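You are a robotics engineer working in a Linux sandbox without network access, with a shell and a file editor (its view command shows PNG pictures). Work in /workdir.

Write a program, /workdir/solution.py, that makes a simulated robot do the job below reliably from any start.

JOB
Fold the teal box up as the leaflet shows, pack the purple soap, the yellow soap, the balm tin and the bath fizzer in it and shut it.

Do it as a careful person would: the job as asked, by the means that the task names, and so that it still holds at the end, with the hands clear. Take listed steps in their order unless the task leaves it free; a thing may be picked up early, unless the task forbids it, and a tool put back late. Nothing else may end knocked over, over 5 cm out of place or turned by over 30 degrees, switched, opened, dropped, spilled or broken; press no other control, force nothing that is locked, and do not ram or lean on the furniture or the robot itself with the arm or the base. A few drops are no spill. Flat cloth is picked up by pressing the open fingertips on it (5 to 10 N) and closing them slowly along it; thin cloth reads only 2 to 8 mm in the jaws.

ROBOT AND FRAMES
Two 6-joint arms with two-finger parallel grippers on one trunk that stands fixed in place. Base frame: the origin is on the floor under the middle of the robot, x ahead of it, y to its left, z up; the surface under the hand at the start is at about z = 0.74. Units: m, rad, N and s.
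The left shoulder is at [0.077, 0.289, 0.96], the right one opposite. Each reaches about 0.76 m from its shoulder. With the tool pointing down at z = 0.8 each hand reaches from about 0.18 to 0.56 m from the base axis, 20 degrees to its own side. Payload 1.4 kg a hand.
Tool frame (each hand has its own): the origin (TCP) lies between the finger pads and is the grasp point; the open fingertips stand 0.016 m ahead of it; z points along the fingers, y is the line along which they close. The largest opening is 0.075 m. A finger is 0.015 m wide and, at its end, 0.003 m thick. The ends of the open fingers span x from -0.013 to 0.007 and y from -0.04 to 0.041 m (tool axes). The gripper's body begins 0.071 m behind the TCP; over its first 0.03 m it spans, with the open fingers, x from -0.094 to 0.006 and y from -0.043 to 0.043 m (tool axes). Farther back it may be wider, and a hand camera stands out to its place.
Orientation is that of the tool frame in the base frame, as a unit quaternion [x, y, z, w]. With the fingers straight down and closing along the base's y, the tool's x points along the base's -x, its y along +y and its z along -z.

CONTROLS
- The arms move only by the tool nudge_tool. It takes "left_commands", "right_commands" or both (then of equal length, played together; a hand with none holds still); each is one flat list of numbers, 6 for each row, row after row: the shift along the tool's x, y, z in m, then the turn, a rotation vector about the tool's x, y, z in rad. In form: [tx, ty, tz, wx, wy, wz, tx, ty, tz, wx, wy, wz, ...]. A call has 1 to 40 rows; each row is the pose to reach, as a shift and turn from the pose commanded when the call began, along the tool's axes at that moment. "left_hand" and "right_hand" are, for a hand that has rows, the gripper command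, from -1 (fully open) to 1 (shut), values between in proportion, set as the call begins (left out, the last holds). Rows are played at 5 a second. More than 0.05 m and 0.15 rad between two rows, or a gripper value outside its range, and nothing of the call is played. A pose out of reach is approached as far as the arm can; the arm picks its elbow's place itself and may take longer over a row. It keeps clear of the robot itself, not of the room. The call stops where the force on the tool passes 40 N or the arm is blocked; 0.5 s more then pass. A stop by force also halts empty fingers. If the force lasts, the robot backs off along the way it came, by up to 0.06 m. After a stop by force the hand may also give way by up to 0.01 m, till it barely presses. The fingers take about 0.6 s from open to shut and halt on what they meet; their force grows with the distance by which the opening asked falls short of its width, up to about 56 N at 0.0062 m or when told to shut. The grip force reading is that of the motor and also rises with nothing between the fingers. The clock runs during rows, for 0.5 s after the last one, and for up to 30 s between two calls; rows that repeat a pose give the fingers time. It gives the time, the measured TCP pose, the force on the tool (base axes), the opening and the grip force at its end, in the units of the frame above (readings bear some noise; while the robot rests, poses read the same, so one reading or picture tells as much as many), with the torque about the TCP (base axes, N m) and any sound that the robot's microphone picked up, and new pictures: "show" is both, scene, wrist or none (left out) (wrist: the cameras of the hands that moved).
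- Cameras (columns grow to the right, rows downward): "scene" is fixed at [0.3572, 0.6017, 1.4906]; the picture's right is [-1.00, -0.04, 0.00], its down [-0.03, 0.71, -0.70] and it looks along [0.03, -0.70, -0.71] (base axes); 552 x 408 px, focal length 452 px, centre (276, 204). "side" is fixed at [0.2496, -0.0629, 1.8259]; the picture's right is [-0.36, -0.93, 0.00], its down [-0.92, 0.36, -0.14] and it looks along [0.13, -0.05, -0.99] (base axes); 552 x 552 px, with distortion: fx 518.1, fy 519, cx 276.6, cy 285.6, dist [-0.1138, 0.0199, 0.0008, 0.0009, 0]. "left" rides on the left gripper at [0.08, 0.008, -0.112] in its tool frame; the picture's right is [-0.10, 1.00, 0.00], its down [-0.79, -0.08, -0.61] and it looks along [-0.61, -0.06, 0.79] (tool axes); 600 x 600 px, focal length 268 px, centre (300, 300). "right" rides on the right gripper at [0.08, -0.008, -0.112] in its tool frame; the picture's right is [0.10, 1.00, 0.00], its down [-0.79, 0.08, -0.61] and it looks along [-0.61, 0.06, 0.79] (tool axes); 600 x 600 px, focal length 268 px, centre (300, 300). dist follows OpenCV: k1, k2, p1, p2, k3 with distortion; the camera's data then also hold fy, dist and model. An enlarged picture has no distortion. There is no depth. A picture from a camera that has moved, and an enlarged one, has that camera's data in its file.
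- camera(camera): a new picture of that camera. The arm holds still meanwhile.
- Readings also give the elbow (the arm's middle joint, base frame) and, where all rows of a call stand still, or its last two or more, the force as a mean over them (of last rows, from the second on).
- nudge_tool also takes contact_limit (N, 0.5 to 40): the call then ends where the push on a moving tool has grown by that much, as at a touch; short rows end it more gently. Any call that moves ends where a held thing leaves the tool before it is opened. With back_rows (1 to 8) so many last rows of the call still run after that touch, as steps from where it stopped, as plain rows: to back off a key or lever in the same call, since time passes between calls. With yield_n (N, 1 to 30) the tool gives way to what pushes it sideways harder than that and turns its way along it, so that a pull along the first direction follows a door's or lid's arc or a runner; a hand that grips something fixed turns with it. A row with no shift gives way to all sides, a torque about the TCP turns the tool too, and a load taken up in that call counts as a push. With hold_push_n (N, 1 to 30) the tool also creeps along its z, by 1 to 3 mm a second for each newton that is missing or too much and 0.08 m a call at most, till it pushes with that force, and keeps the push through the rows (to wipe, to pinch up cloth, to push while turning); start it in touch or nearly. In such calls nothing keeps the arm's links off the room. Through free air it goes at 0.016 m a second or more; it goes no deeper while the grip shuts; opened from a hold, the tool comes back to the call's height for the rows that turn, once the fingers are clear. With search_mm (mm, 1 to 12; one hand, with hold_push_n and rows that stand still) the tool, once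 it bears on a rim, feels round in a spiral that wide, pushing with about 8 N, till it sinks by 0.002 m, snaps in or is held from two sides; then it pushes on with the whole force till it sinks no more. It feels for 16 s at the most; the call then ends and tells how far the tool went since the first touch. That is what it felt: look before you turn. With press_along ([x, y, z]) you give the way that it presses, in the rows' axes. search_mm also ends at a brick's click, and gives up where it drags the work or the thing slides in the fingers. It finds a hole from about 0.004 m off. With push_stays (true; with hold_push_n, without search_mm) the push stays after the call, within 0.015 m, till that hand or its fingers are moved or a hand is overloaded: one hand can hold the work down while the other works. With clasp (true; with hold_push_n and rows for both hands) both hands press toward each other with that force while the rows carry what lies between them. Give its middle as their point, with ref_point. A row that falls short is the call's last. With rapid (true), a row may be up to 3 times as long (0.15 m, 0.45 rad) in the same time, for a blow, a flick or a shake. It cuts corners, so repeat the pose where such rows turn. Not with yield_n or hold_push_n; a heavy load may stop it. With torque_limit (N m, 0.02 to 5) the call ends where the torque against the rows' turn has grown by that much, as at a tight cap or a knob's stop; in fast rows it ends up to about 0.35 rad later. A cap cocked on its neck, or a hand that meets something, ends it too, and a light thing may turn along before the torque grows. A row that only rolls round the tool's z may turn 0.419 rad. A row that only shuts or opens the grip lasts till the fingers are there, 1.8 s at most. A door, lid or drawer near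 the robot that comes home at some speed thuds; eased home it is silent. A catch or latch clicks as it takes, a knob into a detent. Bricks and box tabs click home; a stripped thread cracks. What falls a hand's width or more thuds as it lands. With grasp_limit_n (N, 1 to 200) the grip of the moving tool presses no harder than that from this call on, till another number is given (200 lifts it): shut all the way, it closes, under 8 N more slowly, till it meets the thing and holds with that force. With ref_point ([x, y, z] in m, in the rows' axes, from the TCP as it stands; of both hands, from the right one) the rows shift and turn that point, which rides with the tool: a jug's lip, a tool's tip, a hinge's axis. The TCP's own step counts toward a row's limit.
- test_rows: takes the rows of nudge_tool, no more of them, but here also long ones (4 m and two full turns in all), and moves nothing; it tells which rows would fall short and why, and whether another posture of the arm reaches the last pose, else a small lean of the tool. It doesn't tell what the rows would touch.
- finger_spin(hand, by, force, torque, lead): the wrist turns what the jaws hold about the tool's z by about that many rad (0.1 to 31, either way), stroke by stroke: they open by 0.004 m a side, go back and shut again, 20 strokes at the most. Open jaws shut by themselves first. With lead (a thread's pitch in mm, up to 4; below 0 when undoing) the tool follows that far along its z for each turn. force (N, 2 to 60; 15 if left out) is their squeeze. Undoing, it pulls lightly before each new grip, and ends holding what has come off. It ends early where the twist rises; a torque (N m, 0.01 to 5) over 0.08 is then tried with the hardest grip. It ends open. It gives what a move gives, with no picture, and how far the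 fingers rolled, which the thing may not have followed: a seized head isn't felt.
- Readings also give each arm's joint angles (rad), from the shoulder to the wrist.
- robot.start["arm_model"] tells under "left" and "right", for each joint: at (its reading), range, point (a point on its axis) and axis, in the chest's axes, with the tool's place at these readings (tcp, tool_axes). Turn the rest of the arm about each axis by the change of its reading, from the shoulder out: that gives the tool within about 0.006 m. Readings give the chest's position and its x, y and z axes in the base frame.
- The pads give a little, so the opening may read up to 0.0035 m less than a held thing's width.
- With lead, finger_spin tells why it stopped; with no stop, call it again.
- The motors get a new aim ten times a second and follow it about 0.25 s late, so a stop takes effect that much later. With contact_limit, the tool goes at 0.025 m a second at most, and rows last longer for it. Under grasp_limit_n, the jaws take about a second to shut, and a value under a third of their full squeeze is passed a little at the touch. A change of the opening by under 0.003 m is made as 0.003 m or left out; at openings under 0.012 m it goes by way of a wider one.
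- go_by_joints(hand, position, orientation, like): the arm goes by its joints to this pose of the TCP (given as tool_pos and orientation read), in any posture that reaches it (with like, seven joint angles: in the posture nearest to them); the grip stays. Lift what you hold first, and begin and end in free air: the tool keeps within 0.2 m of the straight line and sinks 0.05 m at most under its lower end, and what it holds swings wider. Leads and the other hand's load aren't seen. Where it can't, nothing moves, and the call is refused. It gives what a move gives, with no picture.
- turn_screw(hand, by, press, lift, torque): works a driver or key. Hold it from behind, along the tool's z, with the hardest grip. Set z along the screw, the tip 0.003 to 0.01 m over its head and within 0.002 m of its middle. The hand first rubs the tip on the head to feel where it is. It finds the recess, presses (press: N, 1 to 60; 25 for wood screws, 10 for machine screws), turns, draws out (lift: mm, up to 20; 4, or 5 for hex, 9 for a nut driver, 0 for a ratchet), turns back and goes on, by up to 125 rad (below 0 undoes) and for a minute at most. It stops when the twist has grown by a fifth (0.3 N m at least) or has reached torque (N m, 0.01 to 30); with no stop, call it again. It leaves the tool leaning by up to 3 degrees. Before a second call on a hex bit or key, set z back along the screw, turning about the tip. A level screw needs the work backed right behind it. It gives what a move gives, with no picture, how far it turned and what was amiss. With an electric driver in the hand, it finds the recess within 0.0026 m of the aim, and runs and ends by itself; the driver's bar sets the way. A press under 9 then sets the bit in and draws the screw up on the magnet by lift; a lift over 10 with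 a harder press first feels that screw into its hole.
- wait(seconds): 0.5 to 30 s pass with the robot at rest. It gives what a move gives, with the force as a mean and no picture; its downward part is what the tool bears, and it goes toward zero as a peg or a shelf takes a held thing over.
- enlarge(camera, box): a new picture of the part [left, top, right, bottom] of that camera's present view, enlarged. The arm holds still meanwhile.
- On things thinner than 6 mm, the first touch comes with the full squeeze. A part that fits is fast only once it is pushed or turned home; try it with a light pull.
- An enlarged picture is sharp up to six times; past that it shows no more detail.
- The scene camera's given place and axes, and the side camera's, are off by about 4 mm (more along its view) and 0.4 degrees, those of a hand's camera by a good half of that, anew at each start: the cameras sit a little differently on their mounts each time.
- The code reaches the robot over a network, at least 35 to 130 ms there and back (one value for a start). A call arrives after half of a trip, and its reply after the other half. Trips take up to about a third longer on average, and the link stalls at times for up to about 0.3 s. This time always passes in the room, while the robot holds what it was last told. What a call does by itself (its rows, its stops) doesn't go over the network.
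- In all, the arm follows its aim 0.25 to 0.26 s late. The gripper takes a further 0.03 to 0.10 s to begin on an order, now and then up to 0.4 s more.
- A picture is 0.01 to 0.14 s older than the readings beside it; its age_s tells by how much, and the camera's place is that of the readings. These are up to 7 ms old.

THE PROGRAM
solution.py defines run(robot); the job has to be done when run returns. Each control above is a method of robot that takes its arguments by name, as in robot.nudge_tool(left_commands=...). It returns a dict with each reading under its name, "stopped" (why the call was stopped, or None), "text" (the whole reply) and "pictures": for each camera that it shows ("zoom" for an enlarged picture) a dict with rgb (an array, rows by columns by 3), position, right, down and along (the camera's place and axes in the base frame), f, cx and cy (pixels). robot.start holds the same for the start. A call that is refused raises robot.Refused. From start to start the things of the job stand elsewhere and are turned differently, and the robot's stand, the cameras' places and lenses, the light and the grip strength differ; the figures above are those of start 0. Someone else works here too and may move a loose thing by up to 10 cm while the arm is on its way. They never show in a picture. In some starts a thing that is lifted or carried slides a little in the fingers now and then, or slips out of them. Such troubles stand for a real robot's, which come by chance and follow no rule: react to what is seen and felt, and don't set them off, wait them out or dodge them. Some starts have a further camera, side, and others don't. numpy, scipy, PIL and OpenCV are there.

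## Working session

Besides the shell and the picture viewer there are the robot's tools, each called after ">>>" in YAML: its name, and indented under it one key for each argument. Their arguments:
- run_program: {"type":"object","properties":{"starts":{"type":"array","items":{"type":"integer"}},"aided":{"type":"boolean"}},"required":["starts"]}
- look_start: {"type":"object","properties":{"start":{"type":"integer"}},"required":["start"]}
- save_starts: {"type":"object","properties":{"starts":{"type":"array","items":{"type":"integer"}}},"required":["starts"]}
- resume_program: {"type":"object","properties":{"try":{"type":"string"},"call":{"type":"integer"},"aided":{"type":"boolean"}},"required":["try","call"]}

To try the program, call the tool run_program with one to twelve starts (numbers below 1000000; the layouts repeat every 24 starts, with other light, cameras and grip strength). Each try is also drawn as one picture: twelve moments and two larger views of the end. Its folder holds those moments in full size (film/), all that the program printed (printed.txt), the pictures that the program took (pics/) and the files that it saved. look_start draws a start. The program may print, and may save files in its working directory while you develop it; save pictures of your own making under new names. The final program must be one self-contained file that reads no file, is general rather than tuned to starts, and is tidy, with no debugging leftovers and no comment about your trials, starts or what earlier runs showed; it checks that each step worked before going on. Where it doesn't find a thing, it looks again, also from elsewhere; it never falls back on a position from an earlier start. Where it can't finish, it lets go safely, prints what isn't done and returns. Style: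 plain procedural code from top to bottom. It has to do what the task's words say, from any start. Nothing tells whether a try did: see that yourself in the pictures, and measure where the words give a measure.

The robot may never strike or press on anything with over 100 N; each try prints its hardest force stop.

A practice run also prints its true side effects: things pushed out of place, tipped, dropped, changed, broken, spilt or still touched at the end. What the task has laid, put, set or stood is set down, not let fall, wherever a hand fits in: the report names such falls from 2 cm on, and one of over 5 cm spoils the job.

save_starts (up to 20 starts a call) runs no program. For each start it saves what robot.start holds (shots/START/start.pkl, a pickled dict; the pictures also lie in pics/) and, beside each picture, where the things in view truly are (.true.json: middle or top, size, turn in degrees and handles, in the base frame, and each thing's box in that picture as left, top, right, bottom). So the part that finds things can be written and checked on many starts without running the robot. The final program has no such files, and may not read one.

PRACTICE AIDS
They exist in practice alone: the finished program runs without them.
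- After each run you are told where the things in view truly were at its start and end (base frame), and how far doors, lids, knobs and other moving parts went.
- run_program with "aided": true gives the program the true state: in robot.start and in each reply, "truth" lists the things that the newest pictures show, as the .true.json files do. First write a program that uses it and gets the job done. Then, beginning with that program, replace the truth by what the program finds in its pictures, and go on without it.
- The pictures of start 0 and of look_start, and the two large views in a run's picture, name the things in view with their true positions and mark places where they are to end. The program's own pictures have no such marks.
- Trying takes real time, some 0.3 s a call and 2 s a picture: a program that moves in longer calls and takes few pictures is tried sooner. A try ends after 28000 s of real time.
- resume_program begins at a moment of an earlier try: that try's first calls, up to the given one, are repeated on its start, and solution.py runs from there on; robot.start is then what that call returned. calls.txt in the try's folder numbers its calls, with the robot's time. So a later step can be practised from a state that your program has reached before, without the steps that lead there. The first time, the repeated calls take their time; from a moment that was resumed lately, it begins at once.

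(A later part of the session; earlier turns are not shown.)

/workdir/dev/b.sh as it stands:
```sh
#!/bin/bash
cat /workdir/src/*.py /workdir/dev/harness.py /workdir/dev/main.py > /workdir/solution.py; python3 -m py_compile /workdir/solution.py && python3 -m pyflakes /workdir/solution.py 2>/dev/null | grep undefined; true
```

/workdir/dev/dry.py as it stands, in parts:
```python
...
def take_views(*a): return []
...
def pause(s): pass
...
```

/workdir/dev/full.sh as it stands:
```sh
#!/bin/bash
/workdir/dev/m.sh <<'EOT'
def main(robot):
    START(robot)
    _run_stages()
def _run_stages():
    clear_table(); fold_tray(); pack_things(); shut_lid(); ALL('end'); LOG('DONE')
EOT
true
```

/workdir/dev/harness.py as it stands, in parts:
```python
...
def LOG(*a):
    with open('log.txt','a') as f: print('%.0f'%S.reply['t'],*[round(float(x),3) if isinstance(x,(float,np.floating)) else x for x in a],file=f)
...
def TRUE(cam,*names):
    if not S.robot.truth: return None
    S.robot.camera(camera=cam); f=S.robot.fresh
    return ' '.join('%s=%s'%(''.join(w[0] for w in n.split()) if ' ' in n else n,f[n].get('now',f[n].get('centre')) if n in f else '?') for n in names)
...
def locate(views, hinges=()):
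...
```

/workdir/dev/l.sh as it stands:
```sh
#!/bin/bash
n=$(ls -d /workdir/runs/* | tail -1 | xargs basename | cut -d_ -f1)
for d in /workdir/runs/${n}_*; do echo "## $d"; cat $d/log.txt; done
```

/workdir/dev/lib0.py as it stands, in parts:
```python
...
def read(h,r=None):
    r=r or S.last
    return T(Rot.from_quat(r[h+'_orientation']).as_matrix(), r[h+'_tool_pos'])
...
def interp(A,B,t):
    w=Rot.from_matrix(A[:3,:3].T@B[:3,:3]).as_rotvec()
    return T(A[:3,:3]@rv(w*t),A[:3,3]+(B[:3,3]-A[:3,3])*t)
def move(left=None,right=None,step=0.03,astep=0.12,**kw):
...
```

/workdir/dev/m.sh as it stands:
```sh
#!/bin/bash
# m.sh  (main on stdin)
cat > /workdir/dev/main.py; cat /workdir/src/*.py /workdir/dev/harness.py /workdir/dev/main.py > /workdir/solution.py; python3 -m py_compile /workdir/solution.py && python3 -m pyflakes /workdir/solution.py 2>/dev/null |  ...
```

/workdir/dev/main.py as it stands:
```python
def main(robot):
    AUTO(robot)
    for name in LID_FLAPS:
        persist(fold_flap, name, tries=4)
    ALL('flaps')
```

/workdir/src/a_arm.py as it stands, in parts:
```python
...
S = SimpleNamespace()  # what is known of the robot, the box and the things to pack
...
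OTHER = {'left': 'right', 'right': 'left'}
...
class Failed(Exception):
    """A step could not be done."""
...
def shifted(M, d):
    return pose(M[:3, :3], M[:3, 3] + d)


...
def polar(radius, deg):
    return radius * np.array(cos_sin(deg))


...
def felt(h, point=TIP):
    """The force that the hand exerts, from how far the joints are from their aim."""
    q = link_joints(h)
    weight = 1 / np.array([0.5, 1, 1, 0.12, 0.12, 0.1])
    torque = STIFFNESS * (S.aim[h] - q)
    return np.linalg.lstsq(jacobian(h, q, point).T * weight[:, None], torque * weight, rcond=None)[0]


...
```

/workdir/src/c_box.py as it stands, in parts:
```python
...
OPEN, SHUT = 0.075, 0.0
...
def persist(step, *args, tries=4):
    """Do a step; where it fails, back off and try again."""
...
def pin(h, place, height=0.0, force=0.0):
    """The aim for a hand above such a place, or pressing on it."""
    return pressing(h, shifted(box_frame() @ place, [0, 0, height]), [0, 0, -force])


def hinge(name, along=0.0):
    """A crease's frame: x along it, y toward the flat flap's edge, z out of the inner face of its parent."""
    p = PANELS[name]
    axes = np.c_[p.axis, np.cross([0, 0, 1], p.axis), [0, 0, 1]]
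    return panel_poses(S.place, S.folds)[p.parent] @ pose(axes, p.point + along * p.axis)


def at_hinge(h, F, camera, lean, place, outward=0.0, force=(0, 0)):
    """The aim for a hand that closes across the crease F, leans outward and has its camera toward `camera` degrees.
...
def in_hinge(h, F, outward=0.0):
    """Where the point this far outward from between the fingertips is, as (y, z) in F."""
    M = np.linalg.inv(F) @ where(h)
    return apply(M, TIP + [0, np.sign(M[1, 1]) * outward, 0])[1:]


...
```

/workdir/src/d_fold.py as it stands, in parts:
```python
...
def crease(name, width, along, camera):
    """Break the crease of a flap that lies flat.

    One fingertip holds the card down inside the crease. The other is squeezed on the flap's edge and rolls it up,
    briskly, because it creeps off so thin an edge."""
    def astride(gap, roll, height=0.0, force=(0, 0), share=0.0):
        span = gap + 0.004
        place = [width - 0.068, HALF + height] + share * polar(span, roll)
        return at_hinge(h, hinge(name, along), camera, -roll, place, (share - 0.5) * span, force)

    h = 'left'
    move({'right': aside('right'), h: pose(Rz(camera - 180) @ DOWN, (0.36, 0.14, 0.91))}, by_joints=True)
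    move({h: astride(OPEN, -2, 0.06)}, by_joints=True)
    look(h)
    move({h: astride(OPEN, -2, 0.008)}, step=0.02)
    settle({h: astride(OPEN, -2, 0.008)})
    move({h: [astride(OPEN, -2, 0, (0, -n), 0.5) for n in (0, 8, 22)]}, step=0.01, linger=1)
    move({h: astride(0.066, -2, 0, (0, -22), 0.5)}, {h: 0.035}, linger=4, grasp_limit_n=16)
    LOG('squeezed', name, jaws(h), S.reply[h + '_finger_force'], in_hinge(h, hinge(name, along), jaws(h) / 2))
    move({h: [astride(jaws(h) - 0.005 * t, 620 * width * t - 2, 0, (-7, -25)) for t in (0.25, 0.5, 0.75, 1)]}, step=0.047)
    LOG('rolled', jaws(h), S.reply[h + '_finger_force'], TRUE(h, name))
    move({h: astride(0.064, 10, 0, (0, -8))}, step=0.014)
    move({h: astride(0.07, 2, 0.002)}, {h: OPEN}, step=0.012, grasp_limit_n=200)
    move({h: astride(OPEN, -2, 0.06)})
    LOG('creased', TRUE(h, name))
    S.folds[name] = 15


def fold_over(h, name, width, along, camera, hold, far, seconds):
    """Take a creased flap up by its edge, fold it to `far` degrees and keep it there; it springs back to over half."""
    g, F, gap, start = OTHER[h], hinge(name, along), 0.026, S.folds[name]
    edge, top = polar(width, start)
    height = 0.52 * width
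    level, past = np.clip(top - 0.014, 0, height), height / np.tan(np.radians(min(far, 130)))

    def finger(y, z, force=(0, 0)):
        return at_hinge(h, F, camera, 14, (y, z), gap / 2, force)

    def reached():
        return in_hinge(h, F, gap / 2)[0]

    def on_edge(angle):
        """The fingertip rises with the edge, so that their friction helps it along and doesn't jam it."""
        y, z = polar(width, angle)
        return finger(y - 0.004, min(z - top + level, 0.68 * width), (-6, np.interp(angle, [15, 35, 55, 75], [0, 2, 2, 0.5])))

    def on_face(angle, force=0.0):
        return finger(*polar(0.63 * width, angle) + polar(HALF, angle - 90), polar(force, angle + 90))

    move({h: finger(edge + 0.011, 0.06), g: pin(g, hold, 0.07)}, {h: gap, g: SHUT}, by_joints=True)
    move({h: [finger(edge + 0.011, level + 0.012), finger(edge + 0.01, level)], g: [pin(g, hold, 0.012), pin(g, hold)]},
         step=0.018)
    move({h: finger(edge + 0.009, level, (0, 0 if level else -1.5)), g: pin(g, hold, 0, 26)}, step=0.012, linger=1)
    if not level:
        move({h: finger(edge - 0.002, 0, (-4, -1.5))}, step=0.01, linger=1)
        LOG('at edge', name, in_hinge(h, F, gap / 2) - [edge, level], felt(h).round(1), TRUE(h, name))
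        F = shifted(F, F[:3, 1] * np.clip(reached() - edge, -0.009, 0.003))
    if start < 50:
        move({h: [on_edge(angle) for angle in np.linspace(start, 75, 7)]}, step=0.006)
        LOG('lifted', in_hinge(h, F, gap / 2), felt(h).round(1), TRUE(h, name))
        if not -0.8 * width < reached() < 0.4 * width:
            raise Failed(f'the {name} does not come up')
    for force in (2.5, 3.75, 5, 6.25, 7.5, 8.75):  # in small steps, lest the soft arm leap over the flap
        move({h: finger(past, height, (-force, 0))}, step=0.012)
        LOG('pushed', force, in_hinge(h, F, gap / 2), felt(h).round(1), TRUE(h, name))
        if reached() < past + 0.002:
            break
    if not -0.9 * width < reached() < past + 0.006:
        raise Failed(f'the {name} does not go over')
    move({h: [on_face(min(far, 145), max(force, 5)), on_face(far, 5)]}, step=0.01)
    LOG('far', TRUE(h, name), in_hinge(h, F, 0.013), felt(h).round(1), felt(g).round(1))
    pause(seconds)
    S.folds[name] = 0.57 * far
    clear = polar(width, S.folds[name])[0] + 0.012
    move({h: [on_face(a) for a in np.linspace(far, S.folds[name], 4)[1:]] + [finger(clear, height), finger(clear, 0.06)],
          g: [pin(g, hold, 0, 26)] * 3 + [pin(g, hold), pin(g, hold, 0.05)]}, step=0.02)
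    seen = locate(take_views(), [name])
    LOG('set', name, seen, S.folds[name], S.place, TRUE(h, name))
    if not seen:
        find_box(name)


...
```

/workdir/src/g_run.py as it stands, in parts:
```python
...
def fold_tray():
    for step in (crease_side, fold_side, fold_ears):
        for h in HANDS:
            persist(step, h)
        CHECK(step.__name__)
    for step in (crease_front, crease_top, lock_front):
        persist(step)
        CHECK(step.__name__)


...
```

```bash
cd /workdir; dev/l.sh | grep -v "LOOK True\|found\|from" | cut -c1-130
```

```text
## /workdir/runs/116_start35
597 squeezed right wing 0.065 16.5 [ 0.0298 -0.0058]
600 rolled 0.035 0.0 rw=8.1
605 creased rw=8.1
625 at edge right wing [-0.0053 -0.0013] [-3.8 -0.2 -1.5] rw=8.1
629 lifted [0.0047 0.0252] [-6.1 -0.6 -0.2] rw=79.1
630 pushed 2.5 [0.0037 0.0204] [-4.6 -0.7 -0.3] rw=80.8
632 pushed 3.75 [0.0033 0.0204] [-5.9 -0.6 -0.2] rw=82.5
633 pushed 5 [-0.0007  0.0192] [-7.  -0.2  0.2] rw=92.2
634 pushed 6.25 [-0.0091  0.0178] [-7.2 -0.2  0.1] rw=116.2
635 pushed 7.5 [-0.0354  0.0167] [-5.5  0.4  0.3] rw=117.6
635 !!FAILED fold_flap ['right wing'] the right wing does not go over
663 pushed 2.5 [-0.0076  0.0138] [-3.8  0.3  1.4] rw=102.3
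664 pushed 3.75 [-0.0097  0.0134] [-4.9  0.3  1.9] rw=111.6
665 pushed 5 [-0.0149  0.0142] [-5.3  0.2  1.6] rw=126.0
667 far rw=163.0 [-0.0203  0.0063] [-1.5 -0.2 -5. ] [  0.9   0.1 -25.3]
676 set right wing True 96.125 [ 0.3726 -0.0592  1.588 ] rw=95.7
696 squeezed left wing 0.062 16.8 [ 0.0352 -0.0027]
698 rolled 0.037 0.2 lw=8.5
703 creased lw=8.5
721 at edge left wing [-0.0004 -0.0005] [ 4.8  0.2 -2.5] lw=7.6
724 lifted [0.007  0.0246] [ 7.1  0.2 -0.3] lw=77.0
726 pushed 2.5 [0.0021 0.015 ] [ 6.2  0.9 -2.6] lw=80.1
726 pushed 3.75 [0.0019 0.0147] [ 7.3  0.7 -1.8] lw=80.7
728 pushed 5 [0.0012 0.015 ] [ 8.4  0.7 -1.7] lw=81.5
728 pushed 6.25 [0.0006 0.0152] [ 9.6  0.6 -1.7] lw=83.1
729 pushed 7.5 [-0.0019  0.0155] [10.2  0.5 -1.4] lw=91.2
730 pushed 8.75 [-0.0077  0.0165] [10.1 -0.   0.2] lw=109.6
730 !!FAILED fold_flap ['left wing'] the left wing does not go over
755 pushed 2.5 [-0.0019  0.0149] [ 5.3  0.5 -2.5] lw=96.1
756 pushed 3.75 [-0.0026  0.0152] [ 6.5  0.4 -2. ] lw=96.7
757 pushed 5 [-0.0037  0.0155] [ 7.4  0.3 -1.3] lw=99.4
758 pushed 6.25 [-0.0053  0.0152] [ 8.  -0.1 -0.1] lw=102.1
758 pushed 7.5 [-0.0074  0.0157] [ 8.7 -0.3  1. ] lw=107.6
759 pushed 8.75 [-0.0174  0.0188] [ 8.8 -0.8 -0.3] lw=134.3
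762 far lw=69.3 [-0.0199  0.002 ] [-0.1  0.2 -0.6] [  0.9  -0.2 -24.2]
771 set left wing True 65.59 [ 0.3741 -0.0599  1.5395] lw=59.2
774 !!FAILED fold_flap ['left wing'] the left wing does not stay in
797 pushed 2.5 [-0.0085  0.0154] [ 3.8  0.1 -1. ] lw=119.9
798 pushed 3.75 [-0.009   0.0155] [ 4.8 -0.  -0.2] lw=120.5
799 pushed 5 [-0.0116  0.016 ] [ 5.4 -0.3  0.7] lw=126.1
800 pushed 6.25 [-0.0195  0.0202] [ 6.1 -0.6 -1.2] lw=136.8
802 far lw=166.1 [-0.0287  0.008 ] [-0.2 -0.1 -3.8] [  0.9  -0.3 -24.1]
811 set left wing True 103.859 [ 0.3741 -0.06    1.539 ] lw=97.6
826 squeezed tuck 0.063 14.3 [ 0.0364 -0.0042]
828 rolled 0.056 9.6 tuck=43.2
833 creased tuck=15.8
846 at edge tuck [-0.0032 -0.0019] [-0.  -3.5 -1.2] tuck=13.8
850 lifted [-0.0001  0.0257] [ 0.3 -5.1  0.7] tuck=95.3
851 pushed 2.5 [-0.0067  0.0232] [ 0.5 -3.5 -2.7] tuck=111.9
852 far tuck=116.5 [-0.009   0.0223] [ 0.5 -4.7 -1.9] [  1.   -0.5 -24.1]
857 set tuck True 66.108 [ 0.3749 -0.0616  1.5266] tuck=62.6
860 flaps fw=89.3 iw=88.2 lbe=81.1 lw=97.6 rbe=84.4 rw=95.7 tuck=62.6 wt=90.9 [[0.379, -0.058, 0.741], -2.0, 0]
```

```bash
cd /workdir; python3 - <<'EOF'
p='src/d_fold.py'; s=open(p).read()
old=s[s.index("def fold_over("):s.index("    seen = locate(take_views(), [name])")]
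new='''def fold_over(h, name, width, along, camera, hold, far, seconds):
    """Take a creased flap up by its edge, fold it to `far` degrees and keep it there; it springs back to over half."""
    g, F, gap, start = OTHER[h], hinge(name, along), 0.026, S.folds[name]
    edge, top = polar(width, start)
    past, height = polar(0.7 * width, 110)
    level, flex = np.clip(top - 0.014, 0, height), -0.003

    def finger(y, z, force=(0, 0)):
        return at_hinge(h, F, camera, 14, (y, z), gap / 2, force)

    def fingertip():
        return in_hinge(h, F, gap / 2)

    def on_edge(angle):
        """The fingertip rises with the edge, so that their friction helps it along and doesn't jam it."""
        y, z = polar(width, angle)
        return finger(y - 0.004, min(z - top + level, height), (-6, np.interp(angle, [15, 35, 55, 75], [0, 2, 2, 1])))

    move({h: finger(edge + 0.011, 0.06), g: pin(g, hold, 0.07)}, {h: gap, g: SHUT}, by_joints=True)
    move({h: [finger(edge + 0.011, level + 0.012), finger(edge + 0.01, level)], g: [pin(g, hold, 0.012), pin(g, hold)]},
         step=0.018)
    move({h: finger(edge + 0.009, level, (0, 0 if level else -1.5)), g: pin(g, hold, 0, 26)}, step=0.012, linger=1)
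    if not level:
        move({h: finger(edge - 0.002, 0, (-4, -1.5))}, step=0.01, linger=1)
        LOG('at edge', name, fingertip() - [edge, level], felt(h).round(1), TRUE(h, name))
        flex = np.clip(fingertip()[0] - edge, -0.009, 0.003)
    F = shifted(F, flex * F[:3, 1])
    if start < 50:
        move({h: [on_edge(angle) for angle in np.linspace(start, 75, 7)]}, step=0.006)
        LOG('lifted', fingertip(), felt(h).round(1), TRUE(h, name))
        if not -0.8 * width < fingertip()[0] < 0.45 * width:
            raise Failed(f'the {name} does not come up')
    for force in np.arange(5 if start < 50 else 2, 10.5):  # in small steps, lest the soft arm leap over the flap
        move({h: finger(max(past, min(0, fingertip()[0] - 0.004)), height, (-force, 0))}, step=0.012)
        LOG('pushed', force, fingertip(), felt(h).round(1), TRUE(h, name))
        if fingertip()[0] < past + 0.001:
            break
    if not -0.8 * width < fingertip()[0] < past + 0.004:
        raise Failed(f'the {name} does not go over')
    y, z = fingertip()
    radius, force = np.hypot(y, z), max(4.5, -0.9 * felt(h) @ F[:3, 1])
    move({h: [finger(*polar(radius, a), polar(force, a + 90)) for a in np.linspace(np.degrees(np.arctan2(z, y)), far, 5)[1:]]},
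         step=0.01)
    LOG('far', TRUE(h, name), fingertip(), felt(h).round(1))
    pause(seconds)
    S.folds[name] = 0.57 * far
    clear = polar(width, S.folds[name])[0] + 0.014
    move({h: [finger(*polar(radius, a)) for a in np.linspace(far, S.folds[name], 4)[1:]] + [finger(clear, height), finger(clear, 0.06)],
          g: [pin(g, hold, 0, 26)] * 3 + [pin(g, hold), pin(g, hold, 0.05)]}, step=0.02)
'''
s=s.replace(old,new)
open(p,'w').write(s)
EOF
dev/b.sh
```

```text
(no output)
```

>>> resume_program:
  try: "113_start35"
  call: 394
  aided: true

```text
start 35: the program ran to its end; ended at 843 s after 176 calls; force stops 0; side effects: none; picture: runs/117_start35/film.png
truly, at the start (base frame, m): teal box middle [0.41, 0.029, 0.741], turned -126.0 degrees; purple soap middle [0.366, 0.385, 0.751], turned -16.0 degrees; teal box inside top [0.411, 0.028, 0.743], turned -126.0 degrees; yellow soap middle [0.262, -0.207, 0.751], turned 79.0 degrees; balm tin middle [0.326, 0.269, 0.75], turned -158.0 degrees; bath fizzer middle [0.43, -0.182, 0.752], turned -51.0 degrees; teal box left front ear middle [0.396, 0.179, 0.741], turned to -0.0 degrees (shut 90.0, open 0.0); teal box right side middle [0.343, -0.062, 0.741], turned to 0.0 degrees (shut 90.0, open 0.0); teal box wall top middle [0.31, 0.102, 0.741], turned to -0.0 degrees (shut 90.0, open 0.0); teal box inner wall middle [0.291, 0.116, 0.741], turned to 0.0 degrees (shut 90.0, open 0.0); teal box front wall middle [0.331, 0.087, 0.741], turned to -0.0 degrees (shut 90.0, open 0.0); teal box right back ear middle [0.422, -0.12, 0.741], turned to 0.0 degrees (shut 90.0, open 0.0); teal box right front ear middle [0.262, -0.003, 0.741], turned to -0.0 degrees (shut 90.0, open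 0.0); teal box left side middle [0.477, 0.12, 0.741], turned to 0.0 degrees (shut 90.0, open 0.0); teal box back wall middle [0.489, -0.029, 0.741], turned to -0.0 degrees (shut 90.0, open 0.0); teal box right lid wing middle [0.506, -0.169, 0.741], turned to 0.0 degrees (shut 90.0, open 0.0)
truly, at the end (base frame, m): teal box middle [0.376, -0.057, 0.741], turned 0.0 degrees; purple soap middle [0.418, -0.023, 0.754], turned 0.0 degrees; teal box inside top [0.376, -0.055, 0.743], turned 0.0 degrees; yellow soap middle [0.338, -0.079, 0.754], turned 0.0 degrees; balm tin middle [0.339, -0.024, 0.753], turned -149.0 degrees; bath fizzer middle [0.411, -0.077, 0.755], turned -109.0 degrees; teal box lid flap middle [0.378, 0.212, 0.758], turned to 70.0 degrees (shut 90.0, open 0.0); teal box lid middle [0.377, 0.134, 0.741], turned to 0.0 degrees (shut 90.0, open 0.0); teal box right lid wing middle [0.463, 0.137, 0.758], turned to 94.3 degrees (shut 90.0, open 0.0); teal box left lid wing middle [0.293, 0.137, 0.758], turned to 100.0 degrees (shut 90.0, open 0.0); teal box back wall middle [0.377, 0.041, 0.741], turned to -0.0 degrees (shut 90.0, open 0.0); teal box wall top middle [0.376, -0.13, 0.784], turned to 90.9 degrees (shut 90.0, open 0.0); teal box right back ear middle [0.444, 0.018, 0.763], turned to 84.4 degrees (shut 90.0, open 0.0); teal box left back ear middle [0.309, 0.02, 0.763], turned to 81.1 degrees (shut 90.0, open 0.0); teal box front wall middle [0.376, -0.134, 0.763], turned to 89.3 degrees (shut 90.0, open 0.0); teal box inner wall middle [0.376, -0.127, 0.763], turned to 88.2 degrees (shut 90.0, open 0.0)
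truly, parts that move: teal box left front ear turns from 90 (shut) to 0 (open) degrees: -0 at the start, -0 to 89.5 on the way, 89.5 at the end; teal box right side turns from 90 (shut) to 0 (open) degrees: 0 at the start, 0 to 89.2 on the way, 89.2 at the end; teal box wall top turns from 90 (shut) to 0 (open) degrees: -0 at the start, -0 to 90.9 on the way, 90.9 at the end; teal box inner wall turns from 90 (shut) to 0 (open) degrees: 0 at the start, 0 to 88.2 on the way, 88.2 at the end; teal box front wall turns from 90 (shut) to 0 (open) degrees: -0 at the start, -0 to 89.3 on the way, 89.3 at the end; teal box right back ear turns from 90 (shut) to 0 (open) degrees: 0 at the start, 0 to 84.4 on the way, 84.4 at the end; teal box right front ear turns from 90 (shut) to 0 (open) degrees: -0 at the start, -0 to -0 on the way, -0 at the end; teal box left side turns from 90 (shut) to 0 (open) degrees: 0 at the start, 0 to 89.2 on the way, 89.2 at the end
```

```bash
cd /workdir; dev/l.sh | grep -v "LOOK True\|found\|from" | cut -c1-130
```

```text
## /workdir/runs/117_start35
597 squeezed right wing 0.064 15.6 [ 0.0296 -0.0054]
600 rolled 0.035 0.1 rw=7.1
604 creased rw=7.1
625 at edge right wing [-0.0056 -0.0013] [-4.  -0.2 -1.5] rw=6.9
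629 lifted [0.0069 0.0288] [-6.4 -0.8 -1.1] rw=76.9
630 pushed 5.0 [0.006  0.0293] [-5.7 -0.9 -2.6] rw=78.4
631 pushed 6.0 [-0.0029  0.0297] [-5.8 -0.8 -2.3] rw=98.3
632 pushed 7.0 [-0.0457  0.0215] [-2.7 -0.1 -0.1] rw=72.9
632 !!FAILED fold_flap ['right wing'] the right wing does not go over
660 pushed 2.0 [-0.0009  0.0166] [-2.7  0.6  1.9] rw=89.8
661 pushed 3.0 [-0.0053  0.0181] [-3.2  0.2  1.7] rw=104.4
662 pushed 4.0 [-0.012   0.0209] [-3.8 -0.   0.9] rw=118.3
663 far rw=160.6 [-0.0241  0.0078] [-1.1 -0.5 -4.7]
673 set right wing True 95.06 [ 0.3726 -0.0591  1.5881] rw=94.4
693 squeezed left wing 0.062 15.4 [ 0.0352 -0.0028]
695 rolled 0.038 0.0 lw=7.6
700 creased lw=7.6
717 at edge left wing [-0.0007 -0.0004] [ 4.6  0.4 -2.7] lw=6.5
721 lifted [0.0187 0.0227] [10.   1.1 -4.2] lw=51.1
721 !!FAILED fold_flap ['left wing'] the left wing does not come up
749 lifted [0.0057 0.0172] [ 5.4 -0.1  2.6] lw=77.1
750 pushed 5.0 [0.0057 0.0177] [5.1 0.  3.1] lw=78.2
750 pushed 6.0 [0.005  0.0179] [ 5.8 -0.1  3.3] lw=79.0
751 pushed 7.0 [0.0045 0.0182] [ 6.8 -0.2  3.5] lw=80.8
752 pushed 8.0 [0.0024 0.0188] [ 7.3 -0.3  3.6] lw=87.0
753 pushed 9.0 [-0.0025  0.0196] [ 7.5 -0.5  4.6] lw=103.0
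754 pushed 10.0 [-0.055   0.0383] [ 1.1 -0.4  3.4] lw=70.2
754 !!FAILED fold_flap ['left wing'] the left wing does not go over
779 pushed 2.0 [0.0004 0.0205] [1.7 0.  0.6] lw=98.0
780 pushed 3.0 [-0.0034  0.0203] [ 2.7 -0.1  0.8] lw=106.6
781 pushed 4.0 [-0.0066  0.0205] [ 3.7 -0.1  0.9] lw=115.0
782 pushed 5.0 [-0.0115  0.022 ] [ 4.1 -0.4  1.1] lw=123.2
784 far lw=170.2 [-0.0221  0.0055] [ 1.9  0.1 -4.7]
793 set left wing True 105.972 [ 0.3713 -0.0589  1.5603] lw=100.0
808 squeezed tuck 0.064 9.8 [ 0.0376 -0.0041]
810 rolled 0.059 10.0 tuck=43.3
814 creased tuck=16.6
828 at edge tuck [-0.0029 -0.002 ] [ 0.  -3.6 -0.7] tuck=14.2
831 lifted [0.0003 0.0255] [ 0.4 -5.2  0.9] tuck=94.4
832 pushed 5.0 [-0.0061  0.025 ] [ 0.3 -4.7 -0.3] tuck=108.8
833 pushed 6.0 [-0.0142  0.0241] [ 0.3 -4.8  0.5] tuck=124.9
834 far tuck=126.9 [-0.017   0.0246] [ 0.3 -2.8 -0.5]
839 set tuck True 75.11 [ 0.3714 -0.0591  1.5547] tuck=70.0
843 flaps fw=89.3 iw=88.2 lbe=81.1 lw=100.0 rbe=84.4 rw=94.3 tuck=70.0 wt=90.9 [[0.376, -0.057, 0.741], 0.0, 0]
```

```bash
cd /workdir; python3 - <<'EOF'
p='src/d_fold.py'; s=open(p).read()
s=s.replace("past, height = polar(0.7 * width, 110)","past, height = polar(0.68 * width, min(110, far - 10))")
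s=s.replace("linger=4, grasp_limit_n=16)","linger=4, grasp_limit_n=13)")
open(p,'w').write(s)
p='src/g_run.py'; s=open(p).read()
s=s.replace("            persist(step, h)\n","            persist(step, h, tries=6)\n")
open(p,'w').write(s)
EOF
dev/b.sh
```

```text
(no output)
```

>>> resume_program:
  try: "113_start35"
  call: 394
  aided: true

```text
start 35: the program ran to its end; ended at 758 s after 123 calls; force stops 0; side effects: none; picture: runs/118_start35/film.png
truly, at the start (base frame, m): teal box middle [0.41, 0.029, 0.741], turned -126.0 degrees; purple soap middle [0.366, 0.385, 0.751], turned -16.0 degrees; teal box inside top [0.411, 0.028, 0.743], turned -126.0 degrees; yellow soap middle [0.262, -0.207, 0.751], turned 79.0 degrees; balm tin middle [0.326, 0.269, 0.75], turned -158.0 degrees; bath fizzer middle [0.43, -0.182, 0.752], turned -51.0 degrees; teal box left front ear middle [0.396, 0.179, 0.741], turned to -0.0 degrees (shut 90.0, open 0.0); teal box right side middle [0.343, -0.062, 0.741], turned to 0.0 degrees (shut 90.0, open 0.0); teal box wall top middle [0.31, 0.102, 0.741], turned to -0.0 degrees (shut 90.0, open 0.0); teal box inner wall middle [0.291, 0.116, 0.741], turned to 0.0 degrees (shut 90.0, open 0.0); teal box front wall middle [0.331, 0.087, 0.741], turned to -0.0 degrees (shut 90.0, open 0.0); teal box right back ear middle [0.422, -0.12, 0.741], turned to 0.0 degrees (shut 90.0, open 0.0); teal box right front ear middle [0.262, -0.003, 0.741], turned to -0.0 degrees (shut 90.0, open 0.0); teal box left side middle [0.477, 0.12, 0.741], turned to 0.0 degrees (shut 90.0, open 0.0); teal box back wall middle [0.489, -0.029, 0.741], turned to -0.0 degrees (shut 90.0, open 0.0); teal box right lid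 wing middle [0.506, -0.169, 0.741], turned to 0.0 degrees (shut 90.0, open 0.0)
truly, at the end (base frame, m): teal box middle [0.379, -0.056, 0.741], turned 1.0 degrees; purple soap middle [0.419, -0.02, 0.754], turned 2.0 degrees; teal box inside top [0.379, -0.054, 0.743], turned 1.0 degrees; yellow soap middle [0.341, -0.079, 0.754], turned 2.0 degrees; balm tin middle [0.341, -0.024, 0.753], turned -148.0 degrees; bath fizzer middle [0.414, -0.075, 0.755], turned -108.0 degrees; teal box lid flap middle [0.373, 0.215, 0.757], turned to 63.1 degrees (shut 90.0, open 0.0); teal box lid middle [0.375, 0.136, 0.742], turned to 0.0 degrees (shut 90.0, open 0.0); teal box right lid wing middle [0.458, 0.14, 0.757], turned to 101.2 degrees (shut 90.0, open 0.0); teal box left lid wing middle [0.291, 0.137, 0.757], turned to 101.2 degrees (shut 90.0, open 0.0); teal box back wall middle [0.377, 0.043, 0.741], turned to -0.0 degrees (shut 90.0, open 0.0); teal box wall top middle [0.381, -0.129, 0.784], turned to 90.9 degrees (shut 90.0, open 0.0); teal box right back ear middle [0.445, 0.022, 0.763], turned to 84.4 degrees (shut 90.0, open 0.0); teal box left back ear middle [0.31, 0.02, 0.763], turned to 81.2 degrees (shut 90.0, open 0.0); teal box front wall middle [0.381, -0.132, 0.763], turned to 89.3 degrees (shut 90.0, open 0.0); teal box inner wall middle [0.381, -0.125, 0.763], turned to 88.2 degrees (shut 90.0, open 0.0)
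truly, parts that move: teal box left front ear turns from 90 (shut) to 0 (open) degrees: -0 at the start, -0 to 89.5 on the way, 89.5 at the end; teal box right side turns from 90 (shut) to 0 (open) degrees: 0 at the start, 0 to 89.2 on the way, 89.2 at the end; teal box wall top turns from 90 (shut) to 0 (open) degrees: -0 at the start, -0 to 90.9 on the way, 90.9 at the end; teal box inner wall turns from 90 (shut) to 0 (open) degrees: 0 at the start, 0 to 88.2 on the way, 88.2 at the end; teal box front wall turns from 90 (shut) to 0 (open) degrees: -0 at the start, -0 to 89.3 on the way, 89.3 at the end; teal box right back ear turns from 90 (shut) to 0 (open) degrees: 0 at the start, 0 to 84.4 on the way, 84.4 at the end; teal box right front ear turns from 90 (shut) to 0 (open) degrees: -0 at the start, -0 to -0 on the way, -0 at the end; teal box left side turns from 90 (shut) to 0 (open) degrees: 0 at the start, 0 to 89.2 on the way, 89.2 at the end
```

```bash
cd /workdir; dev/l.sh | grep -v "LOOK True\|found\|from" | cut -c1-130
```

```text
## /workdir/runs/118_start35
597 squeezed right wing 0.064 16.3 [ 0.03   -0.0055]
600 rolled 0.04 0.0 rw=7.9
605 creased rw=7.9
625 at edge right wing [-0.0053 -0.001 ] [-3.8 -0.2 -1.7] rw=7.9
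629 lifted [0.0047 0.0249] [-6.1 -0.4  0.3] rw=79.1
630 pushed 5.0 [0.0046 0.0244] [-5.4 -0.5 -0.5] rw=79.7
631 pushed 6.0 [0.0025 0.0235] [-6.3 -0.3 -0.1] rw=83.5
632 pushed 7.0 [-0.0104  0.0213] [-6.3  0.1  0. ] rw=116.5
634 far rw=172.0 [-0.0239  0.0037] [-1.7  0.1 -4.5]
643 set right wing True 101.535 [ 0.3732 -0.0587  1.5828] rw=101.2
665 squeezed left wing 0.063 10.9 [ 0.0345 -0.0027]
667 rolled 0.047 0.1 lw=11.0
672 creased lw=11.0
689 at edge left wing [-0.0008 -0.0004] [ 4.7  0.4 -3.1] lw=9.5
693 lifted [0.0119 0.0221] [ 8.1  0.8 -0.4] lw=67.9
694 pushed 5.0 [0.0047 0.0216] [ 6.4  0.4 -1.2] lw=77.7
695 pushed 6.0 [0.0028 0.022 ] [ 7.1  0.1 -0.6] lw=80.5
696 pushed 7.0 [-0.0027  0.0226] [ 6.8 -0.1  0.8] lw=96.3
697 pushed 8.0 [-0.0134  0.0236] [ 7.  -0.3  0.2] lw=122.0
699 far lw=172.0 [-0.0315  0.0057] [ 0.4  0.1 -3.5]
708 set left wing True 107.502 [ 0.3738 -0.0611  1.5879] lw=101.2
724 squeezed tuck 0.064 14.8 [ 0.0366 -0.0043]
726 rolled 0.041 0.0 tuck=8.4
730 creased tuck=8.4
743 at edge tuck [-0.0028 -0.0021] [ 0.1 -3.6 -1.1] tuck=8.1
747 lifted [0.0017 0.0271] [ 0.7 -5.8  0.5] tuck=89.6
748 pushed 5.0 [-0.0049  0.0263] [ 0.6 -4.9 -0.7] tuck=103.6
749 far tuck=118.2 [-0.0117  0.0243] [ 0.6 -4.1 -1.3]
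754 set tuck True 68.473 [ 0.3741 -0.0571  1.5823] tuck=63.1
757 flaps fw=89.3 iw=88.2 lbe=81.2 lw=101.2 rbe=84.4 rw=101.2 tuck=63.1 wt=90.9 [[0.379, -0.056, 0.741], 1.0, 0]
```

```bash
cd /workdir; sed -i 's/linger=4, grasp_limit_n=13)/linger=4, grasp_limit_n=16)/' src/d_fold.py; dev/full.sh
```

```text
(no output)
```

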